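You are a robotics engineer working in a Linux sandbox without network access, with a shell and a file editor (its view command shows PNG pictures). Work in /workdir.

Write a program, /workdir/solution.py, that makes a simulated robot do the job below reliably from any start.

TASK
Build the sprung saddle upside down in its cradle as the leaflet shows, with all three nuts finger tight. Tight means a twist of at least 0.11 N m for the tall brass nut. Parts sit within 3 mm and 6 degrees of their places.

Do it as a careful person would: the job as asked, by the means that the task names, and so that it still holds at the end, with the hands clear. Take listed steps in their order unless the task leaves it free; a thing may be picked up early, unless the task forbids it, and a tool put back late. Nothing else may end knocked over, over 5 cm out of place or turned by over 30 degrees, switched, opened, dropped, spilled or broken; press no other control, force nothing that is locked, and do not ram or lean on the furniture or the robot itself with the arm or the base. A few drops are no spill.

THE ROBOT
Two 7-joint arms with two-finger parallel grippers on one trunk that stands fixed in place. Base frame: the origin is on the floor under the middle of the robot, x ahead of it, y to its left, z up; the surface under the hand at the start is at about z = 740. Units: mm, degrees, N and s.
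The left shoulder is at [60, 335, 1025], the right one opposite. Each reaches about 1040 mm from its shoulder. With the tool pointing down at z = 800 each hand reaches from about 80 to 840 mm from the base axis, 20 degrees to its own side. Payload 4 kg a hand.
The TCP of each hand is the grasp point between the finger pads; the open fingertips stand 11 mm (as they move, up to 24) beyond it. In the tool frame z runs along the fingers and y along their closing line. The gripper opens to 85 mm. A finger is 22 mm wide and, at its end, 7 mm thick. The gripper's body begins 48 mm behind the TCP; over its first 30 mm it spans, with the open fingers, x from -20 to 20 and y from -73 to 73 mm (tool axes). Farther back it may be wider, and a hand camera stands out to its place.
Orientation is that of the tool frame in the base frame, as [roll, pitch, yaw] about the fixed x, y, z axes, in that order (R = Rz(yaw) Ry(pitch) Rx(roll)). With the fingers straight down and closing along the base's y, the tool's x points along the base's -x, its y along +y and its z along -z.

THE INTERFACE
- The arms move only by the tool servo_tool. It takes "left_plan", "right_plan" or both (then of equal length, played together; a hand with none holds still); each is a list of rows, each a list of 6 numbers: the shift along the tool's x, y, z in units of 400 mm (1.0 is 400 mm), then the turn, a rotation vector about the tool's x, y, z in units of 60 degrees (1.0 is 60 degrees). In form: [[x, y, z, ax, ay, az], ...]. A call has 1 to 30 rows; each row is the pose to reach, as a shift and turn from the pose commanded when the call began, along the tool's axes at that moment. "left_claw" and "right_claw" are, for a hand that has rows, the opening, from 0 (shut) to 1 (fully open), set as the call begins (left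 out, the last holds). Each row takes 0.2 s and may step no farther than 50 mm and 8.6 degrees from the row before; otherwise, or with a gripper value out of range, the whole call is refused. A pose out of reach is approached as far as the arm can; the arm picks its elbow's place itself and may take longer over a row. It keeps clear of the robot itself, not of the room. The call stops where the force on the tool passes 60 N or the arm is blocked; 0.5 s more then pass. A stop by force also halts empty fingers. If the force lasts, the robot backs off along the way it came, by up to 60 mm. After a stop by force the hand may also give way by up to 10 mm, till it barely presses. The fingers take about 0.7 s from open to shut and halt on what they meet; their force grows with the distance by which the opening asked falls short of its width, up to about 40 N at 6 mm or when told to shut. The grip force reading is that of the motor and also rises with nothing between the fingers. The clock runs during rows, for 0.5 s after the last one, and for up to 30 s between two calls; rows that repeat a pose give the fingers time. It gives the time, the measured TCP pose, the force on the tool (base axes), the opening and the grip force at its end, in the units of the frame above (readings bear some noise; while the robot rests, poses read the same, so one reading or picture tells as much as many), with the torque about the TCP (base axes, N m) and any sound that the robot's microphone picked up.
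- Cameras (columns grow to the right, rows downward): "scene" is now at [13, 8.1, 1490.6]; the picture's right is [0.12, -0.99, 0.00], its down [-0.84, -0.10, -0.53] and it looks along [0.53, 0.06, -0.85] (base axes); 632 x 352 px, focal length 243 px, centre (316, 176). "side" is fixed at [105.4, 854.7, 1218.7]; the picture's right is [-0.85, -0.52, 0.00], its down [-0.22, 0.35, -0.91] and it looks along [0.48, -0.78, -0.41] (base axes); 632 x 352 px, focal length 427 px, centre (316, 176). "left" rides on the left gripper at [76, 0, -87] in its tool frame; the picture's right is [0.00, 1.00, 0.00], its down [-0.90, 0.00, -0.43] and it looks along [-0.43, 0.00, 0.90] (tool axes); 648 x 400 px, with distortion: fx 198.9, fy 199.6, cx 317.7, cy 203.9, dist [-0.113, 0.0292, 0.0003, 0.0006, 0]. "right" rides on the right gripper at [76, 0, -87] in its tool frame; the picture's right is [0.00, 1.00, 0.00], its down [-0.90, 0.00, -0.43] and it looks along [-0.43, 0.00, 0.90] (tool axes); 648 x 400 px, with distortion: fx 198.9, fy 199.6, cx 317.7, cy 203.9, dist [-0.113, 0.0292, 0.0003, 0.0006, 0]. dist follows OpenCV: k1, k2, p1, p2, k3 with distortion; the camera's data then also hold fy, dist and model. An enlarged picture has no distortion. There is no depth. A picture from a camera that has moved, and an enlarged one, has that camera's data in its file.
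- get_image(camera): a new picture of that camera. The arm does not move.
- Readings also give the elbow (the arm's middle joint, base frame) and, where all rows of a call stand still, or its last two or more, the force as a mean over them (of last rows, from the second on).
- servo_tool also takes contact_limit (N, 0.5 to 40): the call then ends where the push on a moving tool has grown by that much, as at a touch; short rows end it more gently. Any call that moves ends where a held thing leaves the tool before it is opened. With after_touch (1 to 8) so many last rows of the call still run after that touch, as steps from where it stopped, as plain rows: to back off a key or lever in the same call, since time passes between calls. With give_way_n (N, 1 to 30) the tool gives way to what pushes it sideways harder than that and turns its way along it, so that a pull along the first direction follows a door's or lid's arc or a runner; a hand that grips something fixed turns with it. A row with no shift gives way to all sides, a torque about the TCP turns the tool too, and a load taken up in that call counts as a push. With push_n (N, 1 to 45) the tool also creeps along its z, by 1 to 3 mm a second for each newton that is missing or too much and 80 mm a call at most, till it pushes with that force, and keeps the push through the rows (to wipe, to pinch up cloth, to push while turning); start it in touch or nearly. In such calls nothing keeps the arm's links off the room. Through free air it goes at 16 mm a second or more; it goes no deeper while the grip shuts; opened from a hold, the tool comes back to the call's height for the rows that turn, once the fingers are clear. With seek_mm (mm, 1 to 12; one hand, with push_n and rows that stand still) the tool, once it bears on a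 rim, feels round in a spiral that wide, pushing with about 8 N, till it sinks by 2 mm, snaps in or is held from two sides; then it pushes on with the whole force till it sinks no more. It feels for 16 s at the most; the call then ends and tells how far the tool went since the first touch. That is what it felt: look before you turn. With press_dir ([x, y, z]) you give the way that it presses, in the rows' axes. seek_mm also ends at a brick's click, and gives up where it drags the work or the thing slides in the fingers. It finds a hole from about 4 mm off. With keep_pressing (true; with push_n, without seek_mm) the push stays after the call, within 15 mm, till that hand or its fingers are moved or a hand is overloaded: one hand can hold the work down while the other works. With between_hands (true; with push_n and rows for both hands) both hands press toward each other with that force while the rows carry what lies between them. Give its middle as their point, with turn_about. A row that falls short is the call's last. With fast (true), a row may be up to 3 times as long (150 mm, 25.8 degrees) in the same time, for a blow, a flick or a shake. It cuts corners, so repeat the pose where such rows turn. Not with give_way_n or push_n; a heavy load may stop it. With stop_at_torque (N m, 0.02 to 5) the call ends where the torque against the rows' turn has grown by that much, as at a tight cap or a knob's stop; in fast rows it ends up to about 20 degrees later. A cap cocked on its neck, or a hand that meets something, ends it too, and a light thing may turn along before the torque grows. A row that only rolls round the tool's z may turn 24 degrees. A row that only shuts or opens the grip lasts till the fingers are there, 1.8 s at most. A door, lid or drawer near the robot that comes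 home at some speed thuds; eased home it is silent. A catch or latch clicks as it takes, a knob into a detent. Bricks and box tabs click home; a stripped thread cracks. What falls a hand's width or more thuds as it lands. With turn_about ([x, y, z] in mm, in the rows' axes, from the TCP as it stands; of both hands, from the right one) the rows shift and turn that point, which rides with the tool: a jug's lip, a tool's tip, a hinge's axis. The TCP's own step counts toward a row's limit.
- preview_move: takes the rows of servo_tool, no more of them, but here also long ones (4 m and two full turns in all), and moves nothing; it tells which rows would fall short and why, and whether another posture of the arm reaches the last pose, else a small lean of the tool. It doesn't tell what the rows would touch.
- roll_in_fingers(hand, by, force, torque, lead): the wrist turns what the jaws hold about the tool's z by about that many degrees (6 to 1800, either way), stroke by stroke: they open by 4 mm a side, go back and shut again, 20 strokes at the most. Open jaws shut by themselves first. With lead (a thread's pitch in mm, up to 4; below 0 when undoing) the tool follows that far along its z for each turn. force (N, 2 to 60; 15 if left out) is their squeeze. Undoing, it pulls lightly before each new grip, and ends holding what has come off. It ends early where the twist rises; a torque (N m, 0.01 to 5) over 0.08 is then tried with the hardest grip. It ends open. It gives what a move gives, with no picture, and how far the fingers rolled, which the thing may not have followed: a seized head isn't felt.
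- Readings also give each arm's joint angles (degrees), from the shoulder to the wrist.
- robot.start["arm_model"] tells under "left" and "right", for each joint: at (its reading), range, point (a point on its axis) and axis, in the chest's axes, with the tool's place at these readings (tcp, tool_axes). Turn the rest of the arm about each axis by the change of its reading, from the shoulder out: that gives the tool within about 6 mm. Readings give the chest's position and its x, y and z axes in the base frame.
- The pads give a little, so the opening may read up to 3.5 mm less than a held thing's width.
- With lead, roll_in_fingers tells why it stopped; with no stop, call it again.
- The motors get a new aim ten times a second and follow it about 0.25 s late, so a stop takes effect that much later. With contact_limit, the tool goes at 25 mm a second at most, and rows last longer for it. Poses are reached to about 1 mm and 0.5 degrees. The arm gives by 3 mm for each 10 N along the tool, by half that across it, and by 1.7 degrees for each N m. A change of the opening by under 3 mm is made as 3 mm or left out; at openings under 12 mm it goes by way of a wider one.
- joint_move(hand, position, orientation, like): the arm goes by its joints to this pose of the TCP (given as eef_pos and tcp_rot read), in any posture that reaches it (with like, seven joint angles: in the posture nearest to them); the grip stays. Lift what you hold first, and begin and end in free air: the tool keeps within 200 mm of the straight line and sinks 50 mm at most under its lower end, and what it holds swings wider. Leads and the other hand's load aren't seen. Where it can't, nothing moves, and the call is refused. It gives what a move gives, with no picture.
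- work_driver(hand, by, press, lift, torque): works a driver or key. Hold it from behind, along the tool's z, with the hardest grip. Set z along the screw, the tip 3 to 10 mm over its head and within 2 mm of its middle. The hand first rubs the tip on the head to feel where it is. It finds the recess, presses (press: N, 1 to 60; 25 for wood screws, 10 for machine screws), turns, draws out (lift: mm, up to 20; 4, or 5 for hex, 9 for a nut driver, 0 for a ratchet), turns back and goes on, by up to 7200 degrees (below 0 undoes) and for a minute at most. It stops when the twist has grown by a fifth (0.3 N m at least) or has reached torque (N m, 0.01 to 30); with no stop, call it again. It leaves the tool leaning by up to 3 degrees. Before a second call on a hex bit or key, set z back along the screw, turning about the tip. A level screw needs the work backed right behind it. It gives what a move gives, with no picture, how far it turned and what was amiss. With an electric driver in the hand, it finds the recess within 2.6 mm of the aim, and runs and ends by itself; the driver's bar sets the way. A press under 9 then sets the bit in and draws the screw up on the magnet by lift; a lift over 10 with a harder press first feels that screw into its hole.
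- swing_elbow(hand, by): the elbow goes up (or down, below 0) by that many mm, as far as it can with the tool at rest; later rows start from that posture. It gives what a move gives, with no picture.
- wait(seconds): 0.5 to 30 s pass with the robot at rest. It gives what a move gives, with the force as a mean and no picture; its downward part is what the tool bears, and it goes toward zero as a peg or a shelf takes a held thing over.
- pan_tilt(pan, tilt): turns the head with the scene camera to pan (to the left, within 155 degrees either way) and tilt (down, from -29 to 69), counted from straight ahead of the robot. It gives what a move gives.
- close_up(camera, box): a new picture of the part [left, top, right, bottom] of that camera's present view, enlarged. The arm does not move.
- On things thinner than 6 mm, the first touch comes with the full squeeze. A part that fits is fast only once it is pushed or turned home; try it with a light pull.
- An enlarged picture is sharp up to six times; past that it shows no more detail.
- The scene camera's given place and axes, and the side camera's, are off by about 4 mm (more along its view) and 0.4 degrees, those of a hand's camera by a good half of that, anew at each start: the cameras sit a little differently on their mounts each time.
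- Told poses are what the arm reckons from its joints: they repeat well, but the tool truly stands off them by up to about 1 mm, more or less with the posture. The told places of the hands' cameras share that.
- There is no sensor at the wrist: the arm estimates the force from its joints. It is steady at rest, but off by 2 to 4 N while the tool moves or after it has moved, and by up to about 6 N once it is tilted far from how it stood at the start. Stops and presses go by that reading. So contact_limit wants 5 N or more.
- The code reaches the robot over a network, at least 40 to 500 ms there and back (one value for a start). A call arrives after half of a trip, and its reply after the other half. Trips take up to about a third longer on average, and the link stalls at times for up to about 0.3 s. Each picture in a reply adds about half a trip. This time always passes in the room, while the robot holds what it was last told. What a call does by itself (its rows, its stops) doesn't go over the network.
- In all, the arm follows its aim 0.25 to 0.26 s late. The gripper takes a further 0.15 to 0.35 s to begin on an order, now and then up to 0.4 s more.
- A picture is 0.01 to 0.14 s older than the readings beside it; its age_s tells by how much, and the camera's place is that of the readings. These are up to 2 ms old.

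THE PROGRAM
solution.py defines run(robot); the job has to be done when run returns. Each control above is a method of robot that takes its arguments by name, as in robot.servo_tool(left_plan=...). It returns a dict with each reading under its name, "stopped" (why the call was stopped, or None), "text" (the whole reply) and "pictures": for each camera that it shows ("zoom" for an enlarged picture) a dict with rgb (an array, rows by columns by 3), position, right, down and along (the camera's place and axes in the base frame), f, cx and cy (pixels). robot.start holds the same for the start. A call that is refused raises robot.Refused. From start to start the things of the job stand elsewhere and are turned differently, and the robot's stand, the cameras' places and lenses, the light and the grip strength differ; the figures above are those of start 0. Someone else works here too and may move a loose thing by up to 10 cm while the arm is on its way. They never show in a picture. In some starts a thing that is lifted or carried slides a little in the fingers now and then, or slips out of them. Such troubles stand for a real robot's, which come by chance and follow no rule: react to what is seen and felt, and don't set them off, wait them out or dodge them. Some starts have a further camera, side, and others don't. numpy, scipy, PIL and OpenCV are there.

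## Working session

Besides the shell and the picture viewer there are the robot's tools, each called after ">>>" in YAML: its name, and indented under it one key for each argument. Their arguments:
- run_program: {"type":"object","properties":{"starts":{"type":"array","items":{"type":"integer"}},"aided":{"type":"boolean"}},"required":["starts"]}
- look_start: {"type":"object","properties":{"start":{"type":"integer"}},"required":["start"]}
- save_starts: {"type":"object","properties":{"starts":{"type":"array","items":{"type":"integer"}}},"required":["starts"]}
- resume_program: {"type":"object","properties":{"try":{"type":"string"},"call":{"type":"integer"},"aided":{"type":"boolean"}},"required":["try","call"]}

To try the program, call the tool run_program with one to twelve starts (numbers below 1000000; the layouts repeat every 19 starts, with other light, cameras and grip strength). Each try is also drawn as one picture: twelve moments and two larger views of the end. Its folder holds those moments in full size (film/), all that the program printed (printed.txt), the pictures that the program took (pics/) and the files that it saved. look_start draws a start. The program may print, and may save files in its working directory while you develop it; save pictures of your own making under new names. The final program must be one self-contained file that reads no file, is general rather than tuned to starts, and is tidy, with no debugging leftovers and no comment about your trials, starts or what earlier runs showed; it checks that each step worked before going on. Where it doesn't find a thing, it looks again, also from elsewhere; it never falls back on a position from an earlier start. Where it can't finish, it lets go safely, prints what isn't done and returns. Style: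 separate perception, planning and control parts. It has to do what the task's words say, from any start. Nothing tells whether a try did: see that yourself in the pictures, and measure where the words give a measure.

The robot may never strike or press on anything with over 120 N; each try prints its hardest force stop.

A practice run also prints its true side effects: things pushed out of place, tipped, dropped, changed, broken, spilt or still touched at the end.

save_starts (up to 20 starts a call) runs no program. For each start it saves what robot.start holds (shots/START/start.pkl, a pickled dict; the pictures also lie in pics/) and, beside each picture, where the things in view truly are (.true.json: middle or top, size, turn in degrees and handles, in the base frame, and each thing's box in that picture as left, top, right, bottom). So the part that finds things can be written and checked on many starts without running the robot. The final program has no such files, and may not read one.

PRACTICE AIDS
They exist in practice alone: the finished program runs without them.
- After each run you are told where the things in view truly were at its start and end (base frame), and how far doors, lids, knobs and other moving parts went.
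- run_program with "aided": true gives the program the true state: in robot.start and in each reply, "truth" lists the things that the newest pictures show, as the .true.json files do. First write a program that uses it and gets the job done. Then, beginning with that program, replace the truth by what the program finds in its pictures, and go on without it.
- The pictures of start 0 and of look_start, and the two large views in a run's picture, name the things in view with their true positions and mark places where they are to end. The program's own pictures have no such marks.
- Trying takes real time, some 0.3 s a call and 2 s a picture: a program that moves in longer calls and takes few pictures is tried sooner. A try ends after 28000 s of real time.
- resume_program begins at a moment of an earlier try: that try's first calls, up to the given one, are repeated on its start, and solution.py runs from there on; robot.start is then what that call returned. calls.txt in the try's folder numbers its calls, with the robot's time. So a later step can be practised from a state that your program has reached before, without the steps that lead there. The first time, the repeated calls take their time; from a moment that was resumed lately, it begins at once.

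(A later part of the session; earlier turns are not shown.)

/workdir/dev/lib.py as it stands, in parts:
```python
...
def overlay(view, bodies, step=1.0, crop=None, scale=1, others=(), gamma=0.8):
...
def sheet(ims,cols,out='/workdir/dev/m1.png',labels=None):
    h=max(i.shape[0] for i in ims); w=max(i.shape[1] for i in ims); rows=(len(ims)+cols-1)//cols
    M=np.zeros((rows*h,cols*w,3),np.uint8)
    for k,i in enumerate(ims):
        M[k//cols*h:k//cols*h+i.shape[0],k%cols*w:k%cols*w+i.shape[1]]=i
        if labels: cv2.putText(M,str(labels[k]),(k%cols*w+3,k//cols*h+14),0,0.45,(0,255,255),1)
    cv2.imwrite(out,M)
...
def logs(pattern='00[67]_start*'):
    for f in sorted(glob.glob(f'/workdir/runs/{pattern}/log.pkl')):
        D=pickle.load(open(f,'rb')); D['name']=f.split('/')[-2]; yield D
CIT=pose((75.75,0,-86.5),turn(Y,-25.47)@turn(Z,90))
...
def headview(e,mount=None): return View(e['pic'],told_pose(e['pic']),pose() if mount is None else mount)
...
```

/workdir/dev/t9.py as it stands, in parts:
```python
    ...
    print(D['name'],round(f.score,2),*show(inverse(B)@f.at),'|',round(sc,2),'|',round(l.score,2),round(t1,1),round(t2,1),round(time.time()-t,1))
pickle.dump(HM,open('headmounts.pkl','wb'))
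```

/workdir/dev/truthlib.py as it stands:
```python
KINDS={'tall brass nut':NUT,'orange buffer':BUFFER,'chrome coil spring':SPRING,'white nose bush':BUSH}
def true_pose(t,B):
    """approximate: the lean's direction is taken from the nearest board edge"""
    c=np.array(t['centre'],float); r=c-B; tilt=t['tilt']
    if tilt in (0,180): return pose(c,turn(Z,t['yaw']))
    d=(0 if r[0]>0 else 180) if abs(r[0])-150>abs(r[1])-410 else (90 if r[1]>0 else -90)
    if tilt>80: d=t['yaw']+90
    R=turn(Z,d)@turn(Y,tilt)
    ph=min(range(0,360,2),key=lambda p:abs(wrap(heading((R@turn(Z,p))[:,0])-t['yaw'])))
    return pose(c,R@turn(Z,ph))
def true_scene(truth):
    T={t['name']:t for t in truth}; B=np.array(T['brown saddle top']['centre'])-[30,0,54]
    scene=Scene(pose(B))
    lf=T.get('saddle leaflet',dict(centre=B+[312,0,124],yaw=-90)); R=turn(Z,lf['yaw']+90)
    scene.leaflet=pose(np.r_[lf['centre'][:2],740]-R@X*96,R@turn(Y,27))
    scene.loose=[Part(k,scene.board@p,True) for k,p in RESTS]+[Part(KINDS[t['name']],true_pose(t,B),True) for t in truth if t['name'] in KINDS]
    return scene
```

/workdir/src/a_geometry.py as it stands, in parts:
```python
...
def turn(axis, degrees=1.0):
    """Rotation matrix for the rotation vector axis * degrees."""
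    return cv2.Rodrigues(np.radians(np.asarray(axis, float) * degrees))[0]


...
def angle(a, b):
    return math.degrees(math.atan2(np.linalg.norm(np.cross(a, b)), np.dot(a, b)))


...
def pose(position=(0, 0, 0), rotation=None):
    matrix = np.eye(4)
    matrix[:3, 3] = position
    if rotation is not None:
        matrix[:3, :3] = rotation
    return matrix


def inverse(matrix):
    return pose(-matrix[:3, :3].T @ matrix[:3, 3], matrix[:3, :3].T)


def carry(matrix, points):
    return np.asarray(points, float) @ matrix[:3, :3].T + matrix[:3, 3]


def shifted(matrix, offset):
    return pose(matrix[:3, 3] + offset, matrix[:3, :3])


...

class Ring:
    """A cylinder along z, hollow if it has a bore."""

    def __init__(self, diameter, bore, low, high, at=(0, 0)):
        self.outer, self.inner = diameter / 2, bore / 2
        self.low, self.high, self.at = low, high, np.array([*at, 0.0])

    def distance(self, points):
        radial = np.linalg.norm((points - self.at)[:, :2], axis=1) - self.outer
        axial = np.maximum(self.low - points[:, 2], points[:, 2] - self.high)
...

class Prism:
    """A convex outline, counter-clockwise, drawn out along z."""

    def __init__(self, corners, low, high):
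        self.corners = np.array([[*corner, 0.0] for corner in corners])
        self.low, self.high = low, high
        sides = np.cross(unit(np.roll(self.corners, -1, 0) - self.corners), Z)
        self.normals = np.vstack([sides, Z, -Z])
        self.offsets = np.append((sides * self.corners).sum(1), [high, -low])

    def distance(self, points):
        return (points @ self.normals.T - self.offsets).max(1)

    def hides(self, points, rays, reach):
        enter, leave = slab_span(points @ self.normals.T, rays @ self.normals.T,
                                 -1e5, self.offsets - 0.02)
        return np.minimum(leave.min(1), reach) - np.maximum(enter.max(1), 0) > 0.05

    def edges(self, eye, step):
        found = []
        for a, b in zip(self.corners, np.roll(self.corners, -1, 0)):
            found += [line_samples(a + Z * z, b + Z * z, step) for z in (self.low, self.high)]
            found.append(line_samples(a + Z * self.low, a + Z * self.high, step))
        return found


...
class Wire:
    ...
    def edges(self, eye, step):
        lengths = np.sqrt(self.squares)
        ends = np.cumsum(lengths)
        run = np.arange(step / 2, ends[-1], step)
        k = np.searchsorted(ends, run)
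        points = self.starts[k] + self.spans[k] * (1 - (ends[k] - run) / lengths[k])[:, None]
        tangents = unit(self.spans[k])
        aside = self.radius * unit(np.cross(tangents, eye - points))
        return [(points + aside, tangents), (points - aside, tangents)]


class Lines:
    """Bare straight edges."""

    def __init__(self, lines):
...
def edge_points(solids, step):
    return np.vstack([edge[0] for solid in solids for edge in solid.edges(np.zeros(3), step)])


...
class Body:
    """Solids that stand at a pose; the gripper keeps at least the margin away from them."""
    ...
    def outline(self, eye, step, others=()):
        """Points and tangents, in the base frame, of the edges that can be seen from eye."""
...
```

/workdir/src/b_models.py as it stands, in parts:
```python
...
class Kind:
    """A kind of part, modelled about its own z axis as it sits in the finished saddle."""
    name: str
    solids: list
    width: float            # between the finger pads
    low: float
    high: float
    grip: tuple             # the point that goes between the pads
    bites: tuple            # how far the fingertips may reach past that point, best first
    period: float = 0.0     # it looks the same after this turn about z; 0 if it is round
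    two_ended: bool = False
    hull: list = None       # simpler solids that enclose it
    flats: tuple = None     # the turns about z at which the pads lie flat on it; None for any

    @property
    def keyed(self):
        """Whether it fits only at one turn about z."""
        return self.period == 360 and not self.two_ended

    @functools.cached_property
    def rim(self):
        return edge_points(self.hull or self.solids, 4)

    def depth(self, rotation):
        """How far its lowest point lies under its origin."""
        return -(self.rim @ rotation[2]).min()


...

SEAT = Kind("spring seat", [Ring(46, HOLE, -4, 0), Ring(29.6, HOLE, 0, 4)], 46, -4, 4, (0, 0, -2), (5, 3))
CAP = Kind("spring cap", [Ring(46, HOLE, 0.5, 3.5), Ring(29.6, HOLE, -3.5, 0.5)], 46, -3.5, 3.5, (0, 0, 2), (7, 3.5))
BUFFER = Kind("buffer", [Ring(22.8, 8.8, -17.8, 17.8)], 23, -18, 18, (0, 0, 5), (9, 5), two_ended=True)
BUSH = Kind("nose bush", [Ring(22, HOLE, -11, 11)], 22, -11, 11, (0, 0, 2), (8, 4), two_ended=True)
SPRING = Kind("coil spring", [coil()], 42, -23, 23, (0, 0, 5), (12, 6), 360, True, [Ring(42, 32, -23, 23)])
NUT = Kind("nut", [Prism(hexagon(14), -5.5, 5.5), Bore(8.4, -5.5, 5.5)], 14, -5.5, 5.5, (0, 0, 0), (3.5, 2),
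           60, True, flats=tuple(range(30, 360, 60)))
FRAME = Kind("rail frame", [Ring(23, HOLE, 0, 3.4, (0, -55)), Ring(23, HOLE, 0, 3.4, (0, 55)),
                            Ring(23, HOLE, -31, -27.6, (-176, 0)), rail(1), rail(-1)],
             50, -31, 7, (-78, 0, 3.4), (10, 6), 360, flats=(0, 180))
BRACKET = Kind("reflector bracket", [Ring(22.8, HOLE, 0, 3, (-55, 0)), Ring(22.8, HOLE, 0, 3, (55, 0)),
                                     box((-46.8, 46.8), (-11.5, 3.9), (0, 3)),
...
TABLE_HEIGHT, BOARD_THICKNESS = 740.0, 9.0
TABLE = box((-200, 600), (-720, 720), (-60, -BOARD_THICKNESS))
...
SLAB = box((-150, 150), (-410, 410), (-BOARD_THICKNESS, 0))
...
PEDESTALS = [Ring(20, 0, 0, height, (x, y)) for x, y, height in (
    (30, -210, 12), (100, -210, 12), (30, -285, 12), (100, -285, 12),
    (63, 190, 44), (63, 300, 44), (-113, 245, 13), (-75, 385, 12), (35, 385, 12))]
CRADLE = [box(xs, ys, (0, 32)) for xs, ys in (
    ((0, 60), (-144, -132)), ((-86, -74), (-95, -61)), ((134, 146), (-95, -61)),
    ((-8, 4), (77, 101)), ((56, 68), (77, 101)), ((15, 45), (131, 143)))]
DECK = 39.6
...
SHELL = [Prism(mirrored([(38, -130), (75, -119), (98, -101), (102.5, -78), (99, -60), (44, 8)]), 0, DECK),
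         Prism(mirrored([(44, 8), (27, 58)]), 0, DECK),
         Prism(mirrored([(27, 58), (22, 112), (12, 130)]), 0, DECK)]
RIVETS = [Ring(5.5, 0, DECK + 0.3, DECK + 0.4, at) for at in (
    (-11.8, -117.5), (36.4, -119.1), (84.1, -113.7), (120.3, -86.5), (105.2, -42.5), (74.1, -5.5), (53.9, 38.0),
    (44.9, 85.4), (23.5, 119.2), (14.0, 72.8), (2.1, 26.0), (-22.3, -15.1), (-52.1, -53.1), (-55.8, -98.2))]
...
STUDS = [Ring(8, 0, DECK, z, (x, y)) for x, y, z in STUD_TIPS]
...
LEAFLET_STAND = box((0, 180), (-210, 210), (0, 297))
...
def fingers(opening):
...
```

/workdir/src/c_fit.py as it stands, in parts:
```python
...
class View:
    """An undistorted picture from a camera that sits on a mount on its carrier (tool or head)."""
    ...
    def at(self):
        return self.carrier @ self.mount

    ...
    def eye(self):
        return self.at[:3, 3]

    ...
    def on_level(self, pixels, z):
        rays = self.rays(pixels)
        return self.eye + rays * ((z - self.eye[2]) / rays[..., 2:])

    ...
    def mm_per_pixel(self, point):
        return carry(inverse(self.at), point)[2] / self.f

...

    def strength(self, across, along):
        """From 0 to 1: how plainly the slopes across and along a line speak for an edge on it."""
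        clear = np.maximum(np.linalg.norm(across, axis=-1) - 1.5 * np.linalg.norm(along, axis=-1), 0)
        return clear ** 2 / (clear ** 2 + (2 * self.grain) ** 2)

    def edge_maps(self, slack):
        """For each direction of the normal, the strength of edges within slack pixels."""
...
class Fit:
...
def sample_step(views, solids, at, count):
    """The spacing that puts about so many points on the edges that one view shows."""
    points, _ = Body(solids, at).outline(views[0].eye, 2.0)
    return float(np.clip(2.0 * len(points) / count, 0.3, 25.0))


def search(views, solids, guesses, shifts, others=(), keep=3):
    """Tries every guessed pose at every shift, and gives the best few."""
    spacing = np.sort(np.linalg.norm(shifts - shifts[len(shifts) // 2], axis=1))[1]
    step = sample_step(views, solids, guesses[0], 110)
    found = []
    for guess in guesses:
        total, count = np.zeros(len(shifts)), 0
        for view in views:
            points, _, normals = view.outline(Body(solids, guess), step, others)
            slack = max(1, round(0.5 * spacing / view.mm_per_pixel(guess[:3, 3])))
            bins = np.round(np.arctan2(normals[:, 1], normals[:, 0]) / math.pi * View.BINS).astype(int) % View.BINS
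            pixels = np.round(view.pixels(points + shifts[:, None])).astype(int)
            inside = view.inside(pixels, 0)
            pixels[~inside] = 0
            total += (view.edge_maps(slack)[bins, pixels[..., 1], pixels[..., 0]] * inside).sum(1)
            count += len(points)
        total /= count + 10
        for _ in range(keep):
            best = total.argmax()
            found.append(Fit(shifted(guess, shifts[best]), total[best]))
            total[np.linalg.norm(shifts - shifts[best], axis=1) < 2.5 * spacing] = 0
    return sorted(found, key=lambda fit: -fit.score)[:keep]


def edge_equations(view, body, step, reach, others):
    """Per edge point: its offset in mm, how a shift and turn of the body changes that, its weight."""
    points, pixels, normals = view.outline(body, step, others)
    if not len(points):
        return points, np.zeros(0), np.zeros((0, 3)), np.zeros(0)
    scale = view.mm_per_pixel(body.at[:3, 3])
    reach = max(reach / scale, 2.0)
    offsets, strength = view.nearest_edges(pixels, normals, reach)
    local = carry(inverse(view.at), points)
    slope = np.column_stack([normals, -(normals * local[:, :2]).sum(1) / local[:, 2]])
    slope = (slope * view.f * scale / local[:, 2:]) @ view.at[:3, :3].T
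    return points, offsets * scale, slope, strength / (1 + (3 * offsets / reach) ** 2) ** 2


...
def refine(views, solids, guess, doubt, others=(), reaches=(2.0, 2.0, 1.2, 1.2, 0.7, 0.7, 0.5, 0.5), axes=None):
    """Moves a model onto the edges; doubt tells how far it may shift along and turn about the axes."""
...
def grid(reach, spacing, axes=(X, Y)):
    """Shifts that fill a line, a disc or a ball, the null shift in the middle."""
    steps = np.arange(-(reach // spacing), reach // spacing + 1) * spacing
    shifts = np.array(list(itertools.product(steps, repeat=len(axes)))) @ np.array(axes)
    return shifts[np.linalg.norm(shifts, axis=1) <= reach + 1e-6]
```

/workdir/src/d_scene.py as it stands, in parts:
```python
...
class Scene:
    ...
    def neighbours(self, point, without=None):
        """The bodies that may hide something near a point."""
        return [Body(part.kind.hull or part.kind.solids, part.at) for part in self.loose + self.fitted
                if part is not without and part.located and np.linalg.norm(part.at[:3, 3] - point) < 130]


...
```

View /workdir/dev/m1.png

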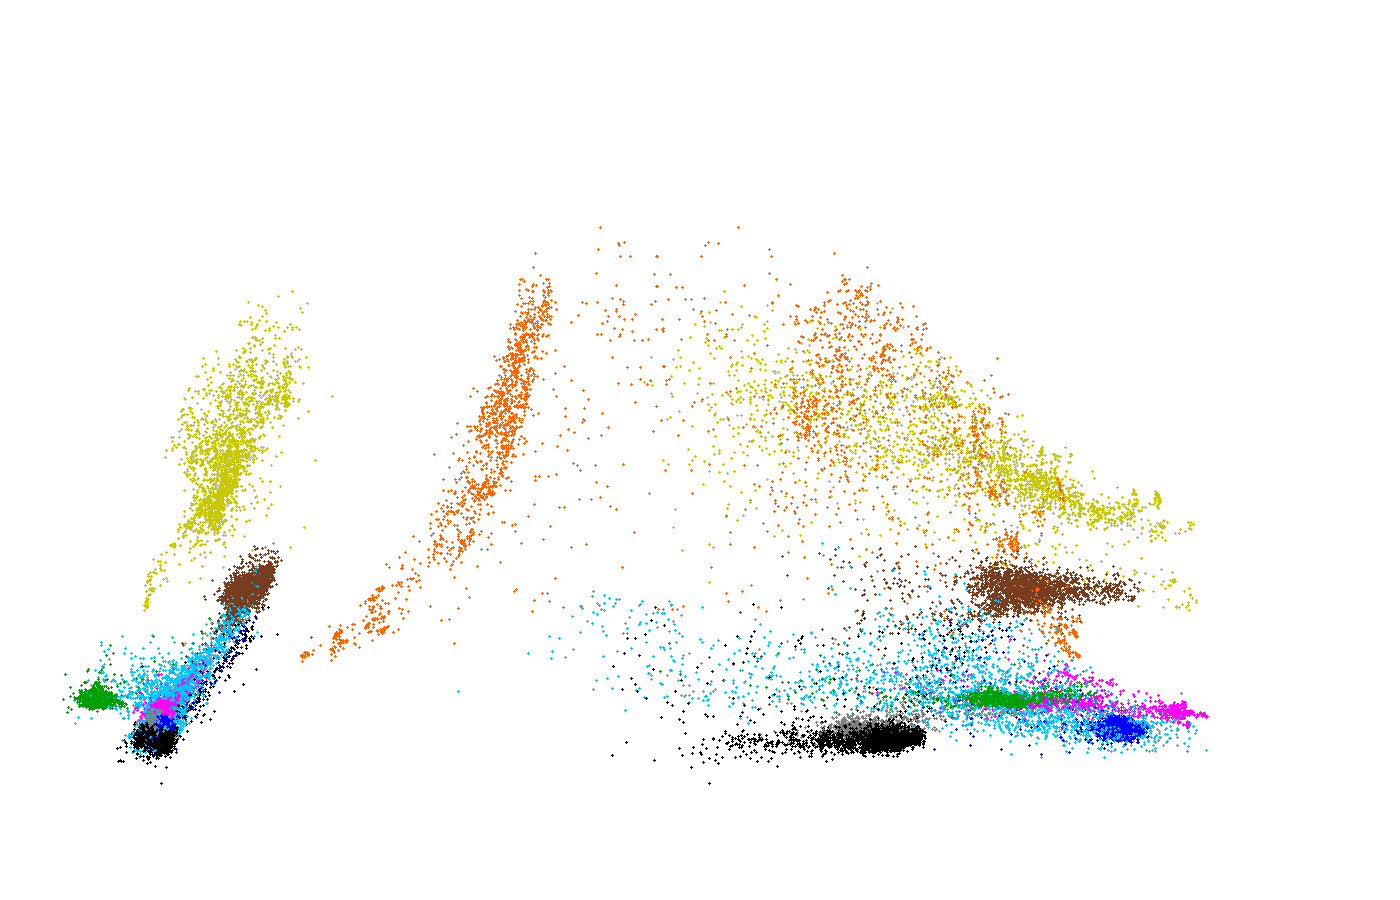

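```bash
cd /workdir; python3 - <<'E'
s=open('src/c_fit.py').read()
a=s.index('def search('); b=s.index('def edge_equations')
s=s[:a]+'''def edge_scores(views, body, shifts, spacing, step, others):
    """For each shift of a body, the share of its outline that lies near edges in the views."""
    total, count = np.zeros(len(shifts)), 0
    for view in views:
        points, _, normals = view.outline(body, step, others)
        slack = max(1, round(0.5 * spacing / view.mm_per_pixel(body.at[:3, 3])))
        bins = np.round(np.arctan2(normals[:, 1], normals[:, 0]) / math.pi * View.BINS).astype(int) % View.BINS
        pixels = np.round(view.pixels(points + shifts[:, None])).astype(int)
        inside = view.inside(pixels, 0)
        pixels[~inside] = 0
        total += (view.edge_maps(slack)[bins, pixels[..., 1], pixels[..., 0]] * inside).sum(1)
        count += len(points)
    return total / (count + 10)


def search(views, solids, guesses, shifts, others=(), keep=3):
    """Tries every guessed pose at every shift, and gives the best few."""
    spacing = np.sort(np.linalg.norm(shifts - shifts[len(shifts) // 2], axis=1))[1]
    step = sample_step(views, solids, guesses[0], 110)
    found = []
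    for guess in guesses:
        scores = edge_scores(views, Body(solids, guess), shifts, spacing, step, others)
        for _ in range(keep):
            best = scores.argmax()
            found.append(Fit(shifted(guess, shifts[best]), scores[best]))
            scores[np.linalg.norm(shifts - shifts[best], axis=1) < 2.5 * spacing] = 0
    return sorted(found, key=lambda fit: -fit.score)[:keep]


'''+s[b:]
s=s.replace('''    def strength(self, across''','''    def silhouette(self, bodies, margin=0):
        """The pixels that these bodies cover, with so many pixels more all round."""
        mask = np.zeros(self.rgb.shape[:2], np.uint8)
        for body in bodies:
            for solid in body.solids:
                for piece in solid.convex_pieces():
                    points = carry(body.at, piece)
                    points = points[carry(inverse(self.at), points)[:, 2] > 20]
                    if len(points) > 2:
                        cv2.fillConvexPoly(mask, cv2.convexHull(self.pixels(points).round().astype(np.int32)), 1)
        kernel = cv2.getStructuringElement(cv2.MORPH_ELLIPSE, (2 * abs(margin) + 1,) * 2)
        return (cv2.dilate if margin > 0 else cv2.erode)(mask, kernel) > 0

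    def strength(self, across''')
open('src/c_fit.py','w').write(s)

s=open('src/a_geometry.py').read()
s=s.replace('''class Ring:
    """A cylinder''','''class Convex:
    """A solid that fills the hull of its edges, holes aside."""

    @functools.cache
    def convex_pieces(self):
        return [edge_points([self], 4)]


class Ring(Convex):
    """A cylinder''').replace("class Prism:","class Prism(Convex):")
s=s.replace('''        return [(points + aside, tangents), (points - aside, tangents)]
''','''        return [(points + aside, tangents), (points - aside, tangents)]

    def convex_pieces(self):
        ball = self.radius * np.vstack([np.eye(3), -np.eye(3)])
        return [np.vstack([start + ball, start + span + ball]) for start, span in zip(self.starts, self.spans)]
''')
open('src/a_geometry.py','w').write(s)

s=open('src/b_models.py').read()
s=s.replace('''    name: str
    solids: list
''','''    name: str
    colour: str
    solids: list
''')
for a,b in (('"spring seat", ','"dark"'),('"spring cap", ','"pale"'),('"buffer", ','"orange"'),('"nose bush", ','"pale"'),('"coil spring", ','"chrome"'),('"nut", ','"brass"'),('"rail frame", ','"dark"'),('"reflector bracket", ','"red"')):
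    s=s.replace('Kind('+a,'Kind('+a+b+', ')
open('src/b_models.py','w').write(s)
E
cat > src/d_tparts.py <<'E'
# ======================================================================================
# Perception: finding loose parts by their colour, and telling how they rest by their edges
# ======================================================================================


def height_map(solids):
    """The height of the board's solids over each square millimetre of the table."""
    heights = np.full((800, 1440), -BOARD_THICKNESS, np.float32)
    for solid in sorted(solids, key=lambda solid: solid.high):
        corners = (solid.convex_pieces()[0][:, 1::-1] + (720, 200)).round().astype(np.int32)
        cv2.fillConvexPoly(heights, cv2.convexHull(corners), float(solid.high))
    return cv2.erode(heights, np.ones((3, 3), np.uint8))


GROUNDS = height_map([SLAB]), height_map([SLAB, *CRADLE, *PEDESTALS, *SHELL])


def ground_level(board, points, ground):
    cells = carry(inverse(board), points)[..., :2].round().astype(int) + (200, 720)
    return board[2, 3] + ground[cells[..., 0].clip(0, 799), cells[..., 1].clip(0, 1439)]


def rest_gap(board, kind, at, shifts, ground):
    """How far a part at this pose, shifted by each of the shifts, floats over the ground."""
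    points = carry(at, kind.rim[::1 + len(kind.rim) // 90]) + shifts[:, None]
    return (points[..., 2] - ground_level(board, points, ground)).min(1)


def colours(view, scene):
    """Masks of the parts' colours, judged against the bare board or table in the same picture."""
    tones = np.log(cv2.GaussianBlur(view.rgb.astype(np.float32), (0, 0), 1.0) + 8)
    tints = np.dstack([tones[..., 0] - tones[..., 1], tones[..., 1] - tones[..., 2], tones[..., 1]])
    board = view.silhouette([Body([SLAB], scene.board)])
    hidden = view.silhouette([Body(SHELL, scene.saddle), Body([LEAFLET_STAND], scene.leaflet), *view.screens], 4)
    table = view.silhouette([Body([TABLE], scene.board)]) & ~board & ~hidden
    bare, tint = max((board & ~hidden, (0, 0, 0)), (table, (0.33, 0.24, 0.1)), key=lambda pair: pair[0].sum())
    red, yellow, light = np.moveaxis(tints - np.median(tints[bare] if bare.any() else tints[0], 0) + tint, 2, 0)
    grey = (red - yellow > 0.1) & (yellow < 0.13) & (red < 0.4)
    glints = np.abs(light - cv2.blur(light, (9, 9))) > 0.12
    return {"brass": (yellow - red > 0.07) & (yellow > 0.2), "orange": red > 0.52, "red": (red > 0.55) & (yellow < 0.35),
            "pale": grey & (light > 0.1), "dark": grey & (light < -0.2),
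            "chrome": (yellow < 0.17) & (red > 0.03) & (cv2.blur(glints.astype(np.float32), (7, 7)) > 0.15)}


def colour_patches(view, scene, kind, known):
    """(share of colour, point) for the spots that have the colour of a part and show no known body."""
    hidden = view.silhouette([*known, Body([LEAFLET_STAND], scene.leaflet), Body(STUDS + RIVETS, scene.saddle)], 3)
    mask = colours(view, scene)[kind.colour] & ~hidden & view.silhouette([Body([TABLE], shifted(scene.board, 25 * Z))])
    middle = view.on_level(np.array(mask.shape[::-1]) / 2, scene.board[2, 3])
    size = max(3, round(max(kind.width, 14) / view.mm_per_pixel(middle)))
    shares = cv2.GaussianBlur(mask.astype(np.float32), (0, 0), size / 3)
    patches = []
    while shares.max() > 0.15 and len(patches) < 8:
        pixel = np.unravel_index(shares.argmax(), shares.shape)[::-1]
        for level in (DECK, 0, -BOARD_THICKNESS):
            point = view.on_level(pixel, scene.board[2, 3] + level + min(kind.width, kind.high - kind.low) / 2)
            if ground_level(scene.board, point, GROUNDS[1]) >= scene.board[2, 3] + level:
                break
        patches.append((float(shares.max()), point))
        cv2.circle(shares, tuple(map(int, pixel)), size, 0, -1)
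    return patches


def attitudes(kind, leaning):
    """The rotations at which a part may rest on level ground or, with leaning, on an edge."""
    ends = (0,) if kind.two_ended else (0, 180)
    if leaning:
        tilts = [abs(end - tilt) for end in ends for tilt in (16, 32, 50, 70)]
    else:
        tilts = [*ends, 90] if kind.two_ended else ends
    rotations = []
    for tilt in tilts:
        count = {0: 1, 180: 1}.get(tilt, round(22 * math.sin(math.radians(tilt))) + 2)
        spins = (0,) if kind is not NUT else (0, 15, 30, 45) if tilt == 0 else (0,) if tilt == 90 else (0, 30)
        rotations += [turn(Z, (180 if tilt == 90 else 360) * k / count) @ turn(Y, tilt) @ turn(Z, spin)
                      for k in range(count) for spin in spins]
    return rotations


def search_resting(views, scene, kind, rotations, around, reach, spacing, others, keep):
    """The best few of the poses at which the part rests on the ground near a point."""
    level = grid(reach, spacing)
    step = sample_step(views, kind.solids, pose(around), 90)
    found = []
    for rotation in rotations:
        guess = pose(around, rotation)
        gaps = [rest_gap(scene.board, kind, guess, level, ground) for ground in GROUNDS]
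        shifts = np.vstack([level - Z * gaps[0][:, None], (level - Z * gaps[1][:, None])[gaps[1] < gaps[0] - 1]])
        scores = edge_scores(views, Body(kind.solids, guess), shifts, spacing, step, others)
        found.append(Fit(shifted(guess, shifts[scores.argmax()]), scores.max()))
    return sorted(found, key=lambda fit: -fit.score)[:keep]


def fit_freely(views, kind, guess, others):
    """Refines a rough pose in all directions; a spring is first turned to match its coils."""
    if kind is SPRING:
        guesses = [guess @ pose(rotation=turn(Z, spin)) for spin in range(0, 360, 40)]
        guess = search(views, kind.solids, guesses, grid(3, 1.5, (X, Y, Z)), others)[0].at
    spin = 12 if kind.period else 0.01
    return refine(views, kind.solids, guess, (3, 3, 3, 8, 8, spin), others, axes=guess[:3, :3],
                  reaches=(3, 2.5, 2, 2, 1.2, 1.2, 0.8, 0.8))


def locate(views, scene, kind, around, reach):
    """How a part rests near a point, from views of it from two sides."""
    others = scene.neighbours(around)
    rough = [fit for leaning, keep in ((False, 3), (True, 4))
             for fit in search_resting(views, scene, kind, attitudes(kind, leaning), around, reach, 1.5, others, keep)]
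    return max((fit_freely(views, kind, fit.at, others) for fit in rough), key=lambda fit: fit.score)
E
cd dev; cat > t11.py <<'E'
exec(open('lib.py').read())
HM=pickle.load(open('headmounts.pkl','rb')); M=pickle.load(open('mounts.pkl','rb'))
ims=[]
for D in logs():
    sc=true_scene(D['truth']); m,sc.leaflet=HM[D['name']]; out=''
    V=[headview(e,m) for e in D['log'] if e['tag']=='tile']
    known=[p.body for p in sc.loose[:6]]
    for kind in (NUT,BUFFER,BUSH,SPRING):
        P=sorted([p for v in V for p in colour_patches(v,sc,kind,known)],key=lambda p:-p[0]); out+=f'\n   {kind.name[:6]:6}'
        for s,p in P:
            d,q=min(((np.linalg.norm(p-q.at[:3,3]),q) for q in sc.loose),key=lambda x:x[0])
            out+=f' {s:.2f}:'+(f'{d:.0f}' if q.kind is kind and d<25 else 'X'+(q.kind.name[:3] if d<30 else str((p-sc.board[:3,3]).round().astype(int).tolist()).replace(' ','')))
        miss=[(q.at[:3,3]-sc.board[:3,3]).round().tolist() for q in sc.loose if q.kind is kind and not any(np.linalg.norm(p-q.at[:3,3])<25 for s,p in P)]
        if miss: out+=f' MISS{miss}'
    print(D['name'],out)
print({k:type(v) for k,v in list(M.items())[:2]})
E
python3 t11.py
```

```text
006_start21 
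   nut    0.89:1 0.80:2 0.79:1 0.65:1 0.62:X[22,141,6] 0.57:X[63,193,6] 0.46:X[7,-140,6] 0.43:X[-2,97,6] 0.17:12 0.15:X[-10,84,6]
   buffer 0.88:7 0.84:1 0.51:21 0.42:22 0.28:X[20,102,12] 0.28:22 0.25:Xbuf 0.25:X[17,77,12] 0.21:X[27,-130,12]
   nose b 0.83:4 0.63:4 0.47:Xcoi 0.43:Xcoi 0.36:X[62,-463,2] 0.34:Xcoi 0.32:Xcoi 0.32:X[-14,-231,11] 0.32:Xcoi 0.32:21 0.30:Xcoi 0.30:X[65,-465,2] 0.28:Xcoi 0.22:Xcoi 0.19:Xspr 0.18:18
   coil s 0.88:16 0.85:22 0.74:2 0.72:7 0.62:Xcoi 0.57:Xnos 0.39:Xnos 0.32:Xcoi 0.25:Xbuf 0.24:Xcoi 0.24:X[-63,-62,21] 0.24:X[-54,-103,21] 0.24:X[93,-462,12] 0.23:X[-25,-10,21] 0.22:X[-159,-125,12] 0.22:X[0,30,21] 0.21:X[3,-194,21] 0.20:X[-158,-164,12] 0.19:X[-158,-266,12] 0.18:X[-158,-203,12]
006_start28 
   nut    0.89:1 0.87:2 0.78:3 0.18:13 0.18:17 0.16:14 0.16:13
   buffer 0.88:10 0.75:8 0.30:24 0.30:X[237,-330,3] 0.24:X[125,-116,12] 0.23:X[98,-129,12] 0.22:20 0.21:X[23,-134,12] 0.21:Xbuf 0.19:X[78,-134,12] 0.19:X[17,99,12] 0.18:X[102,-129,12] 0.18:X[46,-135,12] 0.16:X[-59,-75,12]
   nose b 0.64:4 0.48:Xcoi 0.45:Xcoi 0.44:X[211,-214,2] 0.44:X[210,-150,2] 0.44:X[211,-190,2] 0.44:X[210,-128,2] 0.39:X[212,-236,2] 0.35:Xcoi 0.32:Xcoi 0.26:Xcoi 0.26:X[-112,-157,11] 0.25:Xcoi 0.24:Xcoi 0.23:Xcoi 0.21:Xcoi 0.19:15 0.18:X[196,-168,2] 0.18:Xcoi 0.15:X[-112,-160,11] 0.15:Xcoi
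   coil s 0.82:3 0.80:3 0.77:3 0.73:3 0.50:X[-209,-91,12] 0.44:X[-208,-128,12] 0.34:Xnos 0.33:X[-208,-352,12] 0.32:X[-208,-261,12] 0.32:X[-156,-110,12] 0.32:Xbuf 0.26:X[10,95,21] 0.25:X[-156,-111,12] 0.25:X[199,-182,12] 0.24:X[-60,-57,21] 0.23:X[198,-139,12] 0.22:X[1,32,21] 0.22:X[-63,-98,21] 0.19:X[102,-112,21] 0.19:X[198,-223,12] 0.15:X[54,-130,21]
007_start19 
   nut    0.87:1 0.83:1 0.81:1 0.81:1 0.39:X[7,-138,6] 0.15:18
   buffer 0.87:8 0.85:8 0.66:X[15,70,12] 0.64:X[9,43,12] 0.46:X[2,20,12] 0.39:X[23,94,12] 0.39:X[23,118,12] 0.26:22 0.25:22 0.23:X[-97,-273,12] 0.22:X[-56,-90,12]
   nose b 0.72:2 0.55:X[-69,-503,2] 0.54:Xcoi 0.44:X[58,124,11] 0.38:X[-151,-222,2] 0.34:X[68,92,11] 0.30:Xcoi 0.29:Xcoi 0.29:Xcoi 0.26:Xcoi 0.25:Xcoi 0.24:X[-45,-499,2] 0.20:Xcoi 0.20:Xnos 0.19:Xcoi 0.18:Xcoi
   coil s 0.76:2 0.58:18 0.58:12 0.35:X[71,-6,21] 0.30:Xcoi 0.28:Xnos 0.23:X[-49,-44,21] 0.22:X[-48,-105,21] 0.20:X[-160,-167,12] 0.19:Xbuf 0.15:X[-5,-130,21]
007_start20 
   nut    0.93:4 0.80:2 0.79:2 0.76:5 0.38:12 0.17:13 0.15:11
   buffer 0.92:8 0.88:9 0.50:21 0.45:X[17,76,12] 0.40:X[22,108,12] 0.26:Xbuf 0.25:X[28,-477,2] 0.25:X[35,132,12] 0.24:25 0.22:19 0.19:21 0.16:X[-60,-79,12]
   nose b 0.82:0 0.78:Xcoi 0.74:Xcoi 0.66:Xcoi 0.59:Xcoi 0.57:Xcoi 0.50:Xcoi 0.45:X[217,-154,2] 0.42:Xcoi 0.41:X[-76,-382,11] 0.39:Xcoi 0.38:Xcoi 0.37:X[219,-176,2] 0.28:Xcoi 0.28:Xcoi 0.23:X[-115,-161,11] 0.22:X[165,-431,2]
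   coil s 0.78:4 0.68:4 0.67:2 0.29:Xnos 0.28:X[-157,-132,12] 0.23:X[203,-142,12] 0.19:X[-49,-106,21] 0.19:X[-157,-202,12] 0.18:X[-178,-164,12] 0.17:X[-108,-181,21] 0.17:X[-143,-347,21] 0.16:X[-164,-132,12] 0.16:X[-157,-201,12]
007_start22 
   nut    0.82:2 0.80:1 0.79:4
   buffer 0.86:8 0.86:10 0.43:X[15,73,12] 0.28:25 0.28:X[236,-277,3] 0.28:X[21,113,12] 0.25:22 0.24:X[12,49,12] 0.21:X[-58,-84,12] 0.21:X[-80,133,12] 0.17:X[-57,-61,12]
   nose b 0.74:2 0.64:0 0.51:Xcoi 0.44:Xcoi 0.44:Xcoi 0.44:X[15,-391,11] 0.39:X[179,-377,2] 0.39:X[218,-201,2] 0.35:Xcoi 0.35:X[215,-178,2] 0.35:X[215,-152,2] 0.33:X[36,-385,11] 0.28:X[32,-365,11] 0.23:X[43,-388,11] 0.19:19
   coil s 0.84:9 0.79:16 0.79:4 0.49:Xnos 0.45:Xnos 0.25:X[201,-151,12] 0.20:X[207,-193,12] 0.18:X[-45,-39,21] 0.18:X[-49,-104,21] 0.16:X[4,35,21]
007_start23 
   nut    0.82:1 0.81:1 0.76:3
   buffer 0.90:8 0.88:23 0.83:8 0.37:21 0.35:X[16,76,12] 0.27:X[188,-361,2] 0.25:Xbuf 0.22:X[21,109,12] 0.19:23 0.19:X[-58,-84,12] 0.18:24 0.18:X[-32,-234,12]
   nose b 0.70:Xcoi 0.56:4 0.51:Xcoi 0.50:Xcoi 0.50:X[-20,-474,2] 0.47:Xcoi 0.34:Xcoi 0.33:X[0,-464,2] 0.32:X[-93,-175,11] 0.32:X[-88,-155,11] 0.32:Xcoi 0.22:Xcoi 0.19:X[-86,-154,11] 0.16:Xcoi
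   coil s 0.83:3 0.79:3 0.78:3 0.36:Xnos 0.32:X[-148,-136,12] 0.26:X[-154,-158,12] 0.25:X[-151,-176,12] 0.22:X[-48,-43,21] 0.22:X[-20,-7,21] 0.21:X[-52,-100,21] 0.19:X[3,35,21] 0.17:X[-78,-138,21] 0.17:X[-13,-126,21] 0.15:X[-81,-188,21]
007_start24 
   nut    0.91:2 0.87:1 0.84:1 0.82:2 0.17:11 0.17:14 0.16:13
   buffer 0.90:1 0.90:7 0.90:7 0.54:21 0.47:21 0.43:X[-57,-72,12] 0.40:X[-56,-95,12] 0.38:X[14,68,12] 0.31:X[84,-130,12] 0.29:X[18,-134,12] 0.29:X[42,-134,12] 0.29:X[3,15,12] 0.26:X[-46,-52,12] 0.26:23 0.26:Xbuf 0.26:X[8,-134,12] 0.25:23 0.18:Xbuf 0.17:Xbuf
   nose b 0.85:1 0.77:0 0.64:Xcoi 0.60:X[107,-741,2] 0.55:Xcoi 0.53:Xcoi 0.41:X[206,-410,2] 0.41:Xcoi 0.37:Xcoi 0.31:X[-43,-307,11] 0.29:Xnos 0.26:X[209,-388,2] 0.18:X[77,-725,2] 0.18:Xcoi 0.17:Xcoi 0.16:Xnos
   coil s 0.85:4 0.77:10 0.29:Xnos 0.26:Xnos 0.24:X[23,-121,21] 0.20:X[27,127,21] 0.19:X[68,-127,21] 0.18:X[219,-407,12] 0.16:X[19,76,21]
007_start25 
   nut    0.87:1 0.85:2 0.84:2 0.82:1 0.81:1
   buffer 0.93:9 0.88:11 0.84:7 0.48:X[78,-493,2] 0.40:22 0.40:X[16,70,12] 0.31:X[97,-125,12] 0.29:25 0.27:X[83,-496,2] 0.24:X[31,-133,12] 0.23:X[21,107,12] 0.22:X[84,-474,2] 0.22:21 0.22:21 0.21:X[72,-132,12] 0.21:X[-57,-69,12] 0.19:Xbuf 0.18:X[33,-133,12] 0.17:X[12,46,12]
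   nose b 0.81:0 0.55:X[-159,-429,2] 0.54:Xcoi 0.49:X[193,-397,2] 0.35:X[222,-168,2] 0.34:X[220,-145,2] 0.32:X[212,-419,2] 0.32:Xcoi 0.31:Xcoi 0.30:X[-129,-423,2] 0.29:Xcoi 0.27:X[-138,-440,2] 0.23:X[222,-398,2] 0.19:25
   coil s 0.84:11 0.76:8 0.34:X[-154,-369,12] 0.29:Xnos 0.24:X[208,-135,12] 0.23:X[48,-120,21] 0.19:X[-48,-46,21] 0.18:X[-161,-444,12] 0.18:X[3,31,21] 0.18:X[17,77,21] 0.18:Xnut 0.18:X[-21,-11,21] 0.18:X[-52,-102,21] 0.16:X[225,-413,12] 0.16:X[211,-178,12] 0.16:X[21,121,21]
007_start26 
   nut    0.85:1 0.84:1 0.83:1
   buffer 0.91:1 0.88:9 0.49:21 0.47:22 0.40:X[15,72,12] 0.29:22 0.23:X[-26,-424,2] 0.21:X[21,109,12] 0.19:22 0.18:21 0.18:X[11,48,12]
   nose b 0.78:2 0.54:Xcoi 0.53:Xcoi 0.47:X[100,-373,11] 0.32:X[107,-344,11] 0.30:Xcoi 0.29:Xcoi 0.28:Xcoi 0.27:Xcoi 0.27:Xcoi 0.26:Xnut 0.23:Xcoi 0.22:Xcoi 0.21:Xcoi 0.21:Xcoi 0.18:Xnos 0.16:Xcoi
   coil s 0.80:3 0.69:4 0.61:10 0.46:11 0.25:Xnos 0.22:X[-160,-170,12] 0.20:X[2,30,21] 0.20:X[-50,-104,21] 0.19:X[-160,-93,12] 0.19:X[-46,-40,21] 0.18:X[122,-379,21] 0.17:X[16,73,21] 0.15:X[-159,-172,12]
007_start29 
   nut    0.85:1 0.84:1 0.83:1 0.80:3
   buffer 0.91:8 0.84:8 0.41:X[16,71,12] 0.31:21 0.31:X[21,-130,12] 0.30:Xbuf 0.26:X[-54,-62,12] 0.23:22 0.23:X[22,111,12] 0.21:X[-73,-23,12] 0.21:X[-56,-85,12] 0.21:X[12,46,12] 0.18:X[47,-132,12] 0.16:25 0.15:20
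   nose b 0.73:14 0.67:X[58,122,11] 0.60:Xcoi 0.54:X[50,144,11] 0.51:X[64,89,11] 0.47:Xcoi 0.46:Xcoi 0.41:X[114,-498,2] 0.40:Xcoi 0.40:X[-146,-130,2] 0.40:X[176,-207,2] 0.37:Xcoi 0.35:X[171,-155,2] 0.32:X[170,-177,2] 0.32:X[216,-217,2] 0.27:X[33,106,11] 0.26:Xcoi 0.26:Xcoi 0.24:Xcoi 0.22:X[63,-454,2]
   coil s 0.82:3 0.78:3 0.66:5 0.52:16 0.46:X[66,14,21] 0.32:X[-211,-115,12] 0.30:Xnos 0.23:X[15,100,21] 0.23:X[161,-193,12] 0.23:X[158,-137,12] 0.20:X[-48,-45,21] 0.19:X[-162,-78,12] 0.19:X[9,30,21] 0.18:X[-47,-106,21] 0.18:X[130,-504,12] 0.15:X[-161,-169,12] 0.15:X[51,-433,12]
007_start31 
   nut    0.83:12 0.80:1 0.77:2
   buffer 0.86:7 0.68:12 0.43:X[15,76,12] 0.33:X[23,109,12] 0.28:13 0.24:22 0.21:X[-58,-88,12] 0.21:X[36,133,12]
   nose b 0.78:2 0.45:Xcoi 0.43:X[43,-477,2] 0.39:Xcoi 0.36:Xcoi 0.34:X[244,-224,2] 0.33:Xcoi 0.30:X[239,-201,2] 0.30:X[53,-475,2] 0.27:Xcoi 0.26:X[234,-178,2] 0.25:Xcoi 0.25:Xcoi 0.24:Xcoi 0.23:Xcoi 0.23:Xcoi 0.23:X[-146,-217,2] 0.22:Xcoi 0.22:X[230,-155,2] 0.20:Xcoi 0.19:Xcoi
   coil s 0.82:4 0.62:3 0.58:21 0.48:11 0.40:21 0.34:Xnos 0.33:Xbuf 0.27:X[-200,-200,12] 0.23:X[-42,-31,21] 0.21:X[223,-178,12] 0.21:X[-64,-69,21] 0.21:X[-17,-122,21] 0.20:X[-199,-196,12] 0.19:X[26,-420,12] 0.19:X[231,-221,12] 0.19:X[-160,-236,12] 0.18:X[-159,-275,12] 0.16:X[-160,-159,12]
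007_start35 
   nut    0.81:1 0.79:1 0.79:1 0.78:1 0.75:1
   buffer 0.90:7 0.89:9 0.58:X[15,68,12] 0.49:X[58,-128,12] 0.44:X[11,44,12] 0.40:X[32,-127,12] 0.33:X[3,21,12] 0.32:23 0.31:X[23,113,12] 0.31:X[86,-130,12] 0.30:23 0.29:22 0.29:X[-66,-384,12] 0.28:X[-54,-62,12] 0.25:X[-54,-92,12] 0.19:X[31,90,12] 0.17:X[39,-131,12] 0.15:21
   nose b 0.78:1 0.74:X[58,124,11] 0.72:0 0.59:X[47,145,11] 0.58:X[56,87,11] 0.54:Xcoi 0.50:Xcoi 0.46:Xcoi 0.41:Xcoi 0.39:X[86,95,11] 0.39:X[199,-501,2] 0.37:X[37,106,11] 0.36:Xcoi 0.34:Xcoi 0.34:Xcoi 0.27:X[220,-489,2] 0.20:X[202,-466,2] 0.19:Xnos
   coil s 0.75:4 0.72:9 0.43:X[29,18,21] 0.34:Xnos 0.29:Xnos 0.27:X[15,98,21] 0.23:X[-163,-294,12] 0.22:X[5,-124,21] 0.21:X[-160,-373,12] 0.18:X[86,28,21] 0.18:X[-50,-51,21] 0.18:X[36,141,21] 0.17:X[-54,-97,21] 0.16:X[-162,-179,12]
{('007_start19', 'left'): <class 'tuple'>, ('007_start19', 'right'): <class 'tuple'>}
```

```bash
cd /workdir/dev; cat > t12.py <<'E'
exec(open('lib.py').read())
HM=pickle.load(open('headmounts.pkl','rb')); M=pickle.load(open('mounts.pkl','rb'))
ims=[];lab=[]; rng=np.random.default_rng(0); only=sys.argv[1:] 
for D in logs('007*'):
    sc=true_scene(D['truth']); sc.leaflet=HM[D['name']][1]; sc.loose=sc.loose[:6]
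    m=M[(D['name'],'right')][0]; P=[e for e in D['log'] if e['tag']=='part']
    for a,b in zip(P[::2],P[1::2]):
        t=a['thing']; kind=KINDS[t['name']]; c=np.array(t['centre'])
        if only and kind.name[:3] not in only: continue
        V=[View(e['pic'],e['tool'],m if np.linalg.norm(m[:3,3])>50 else CIT@m,[Body(fingers(e['opening']+.5),e['tool'])]) for e in (a,b)]
        t0=time.time(); f=locate(V,sc,kind,c+rng.normal(0,3,3),14); tilt=angle(f.at[:3,2],Z); tilt=min(tilt,180-tilt); tt=min(t['tilt'],180-t['tilt'])
        bad=abs(tilt-tt)>3 or np.linalg.norm(f.at[:3,3]-c)>2
        print(D['name'][4:],kind.name[:6],'%.2f'%f.score,f.at[:3,3]-c,'tilt %.1f/%d'%(tilt,t['tilt']),'%.1fs'%(time.time()-t0),'BAD' if bad else '') if bad or tt>0 or only else None
        if bad or tt>0:
            ims+=[overlay(v,[Body(kind.solids,f.at)],step=1.2,crop=(c,max(kind.width*.8,kind.high*1.6)),scale=240) for v in V]; lab+=[D['name'][9:]+' BAD'*int(bad),'']
sheet(ims[:36],6,labels=lab)
E
python3 t12.py
```

```text
start19 coil s 0.41 [-1.05 -0.05 -0.16] tilt 15.9/20 2.0s BAD
start20 nut 0.73 [-0.46  0.68 -0.88] tilt 39.5/39 2.1s 
start22 nut 0.71 [ 0.15  0.23 -0.48] tilt 44.1/44 2.2s 
start24 buffer 0.57 [ 0.78 -0.03 -0.29] tilt 89.1/90 1.5s 
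start24 coil s 0.46 [ 0.4  -0.28 -1.18] tilt 18.0/20 2.1s 
start25 coil s 0.50 [-0.06  0.58 -1.47] tilt 15.6/15 1.7s 
start25 coil s 0.32 [-1.63 -0.26  0.87] tilt 15.8/22 1.7s BAD
start25 nut 0.58 [-0.02  0.63 -1.08] tilt 89.6/90 2.1s 
start26 buffer 0.70 [-0.09  0.48  0.44] tilt 89.6/90 1.5s 
start26 coil s 0.41 [-0.43 -0.41 -0.77] tilt 16.1/19 1.8s 
start29 nut 0.59 [-0.    0.44 -1.35] tilt 89.2/90 2.2s 
start31 coil s 0.38 [ 0.55 -1.01  0.19] tilt 15.6/16 1.4s 
start31 coil s 0.38 [ 0.62 -0.26  0.4 ] tilt 89.9/90 1.1s 
start31 nut 0.74 [-0.19  0.45  0.17] tilt 89.9/90 1.3s 
start35 coil s 0.39 [-1.07 -0.45 -0.08] tilt 15.5/18 1.5s 
```

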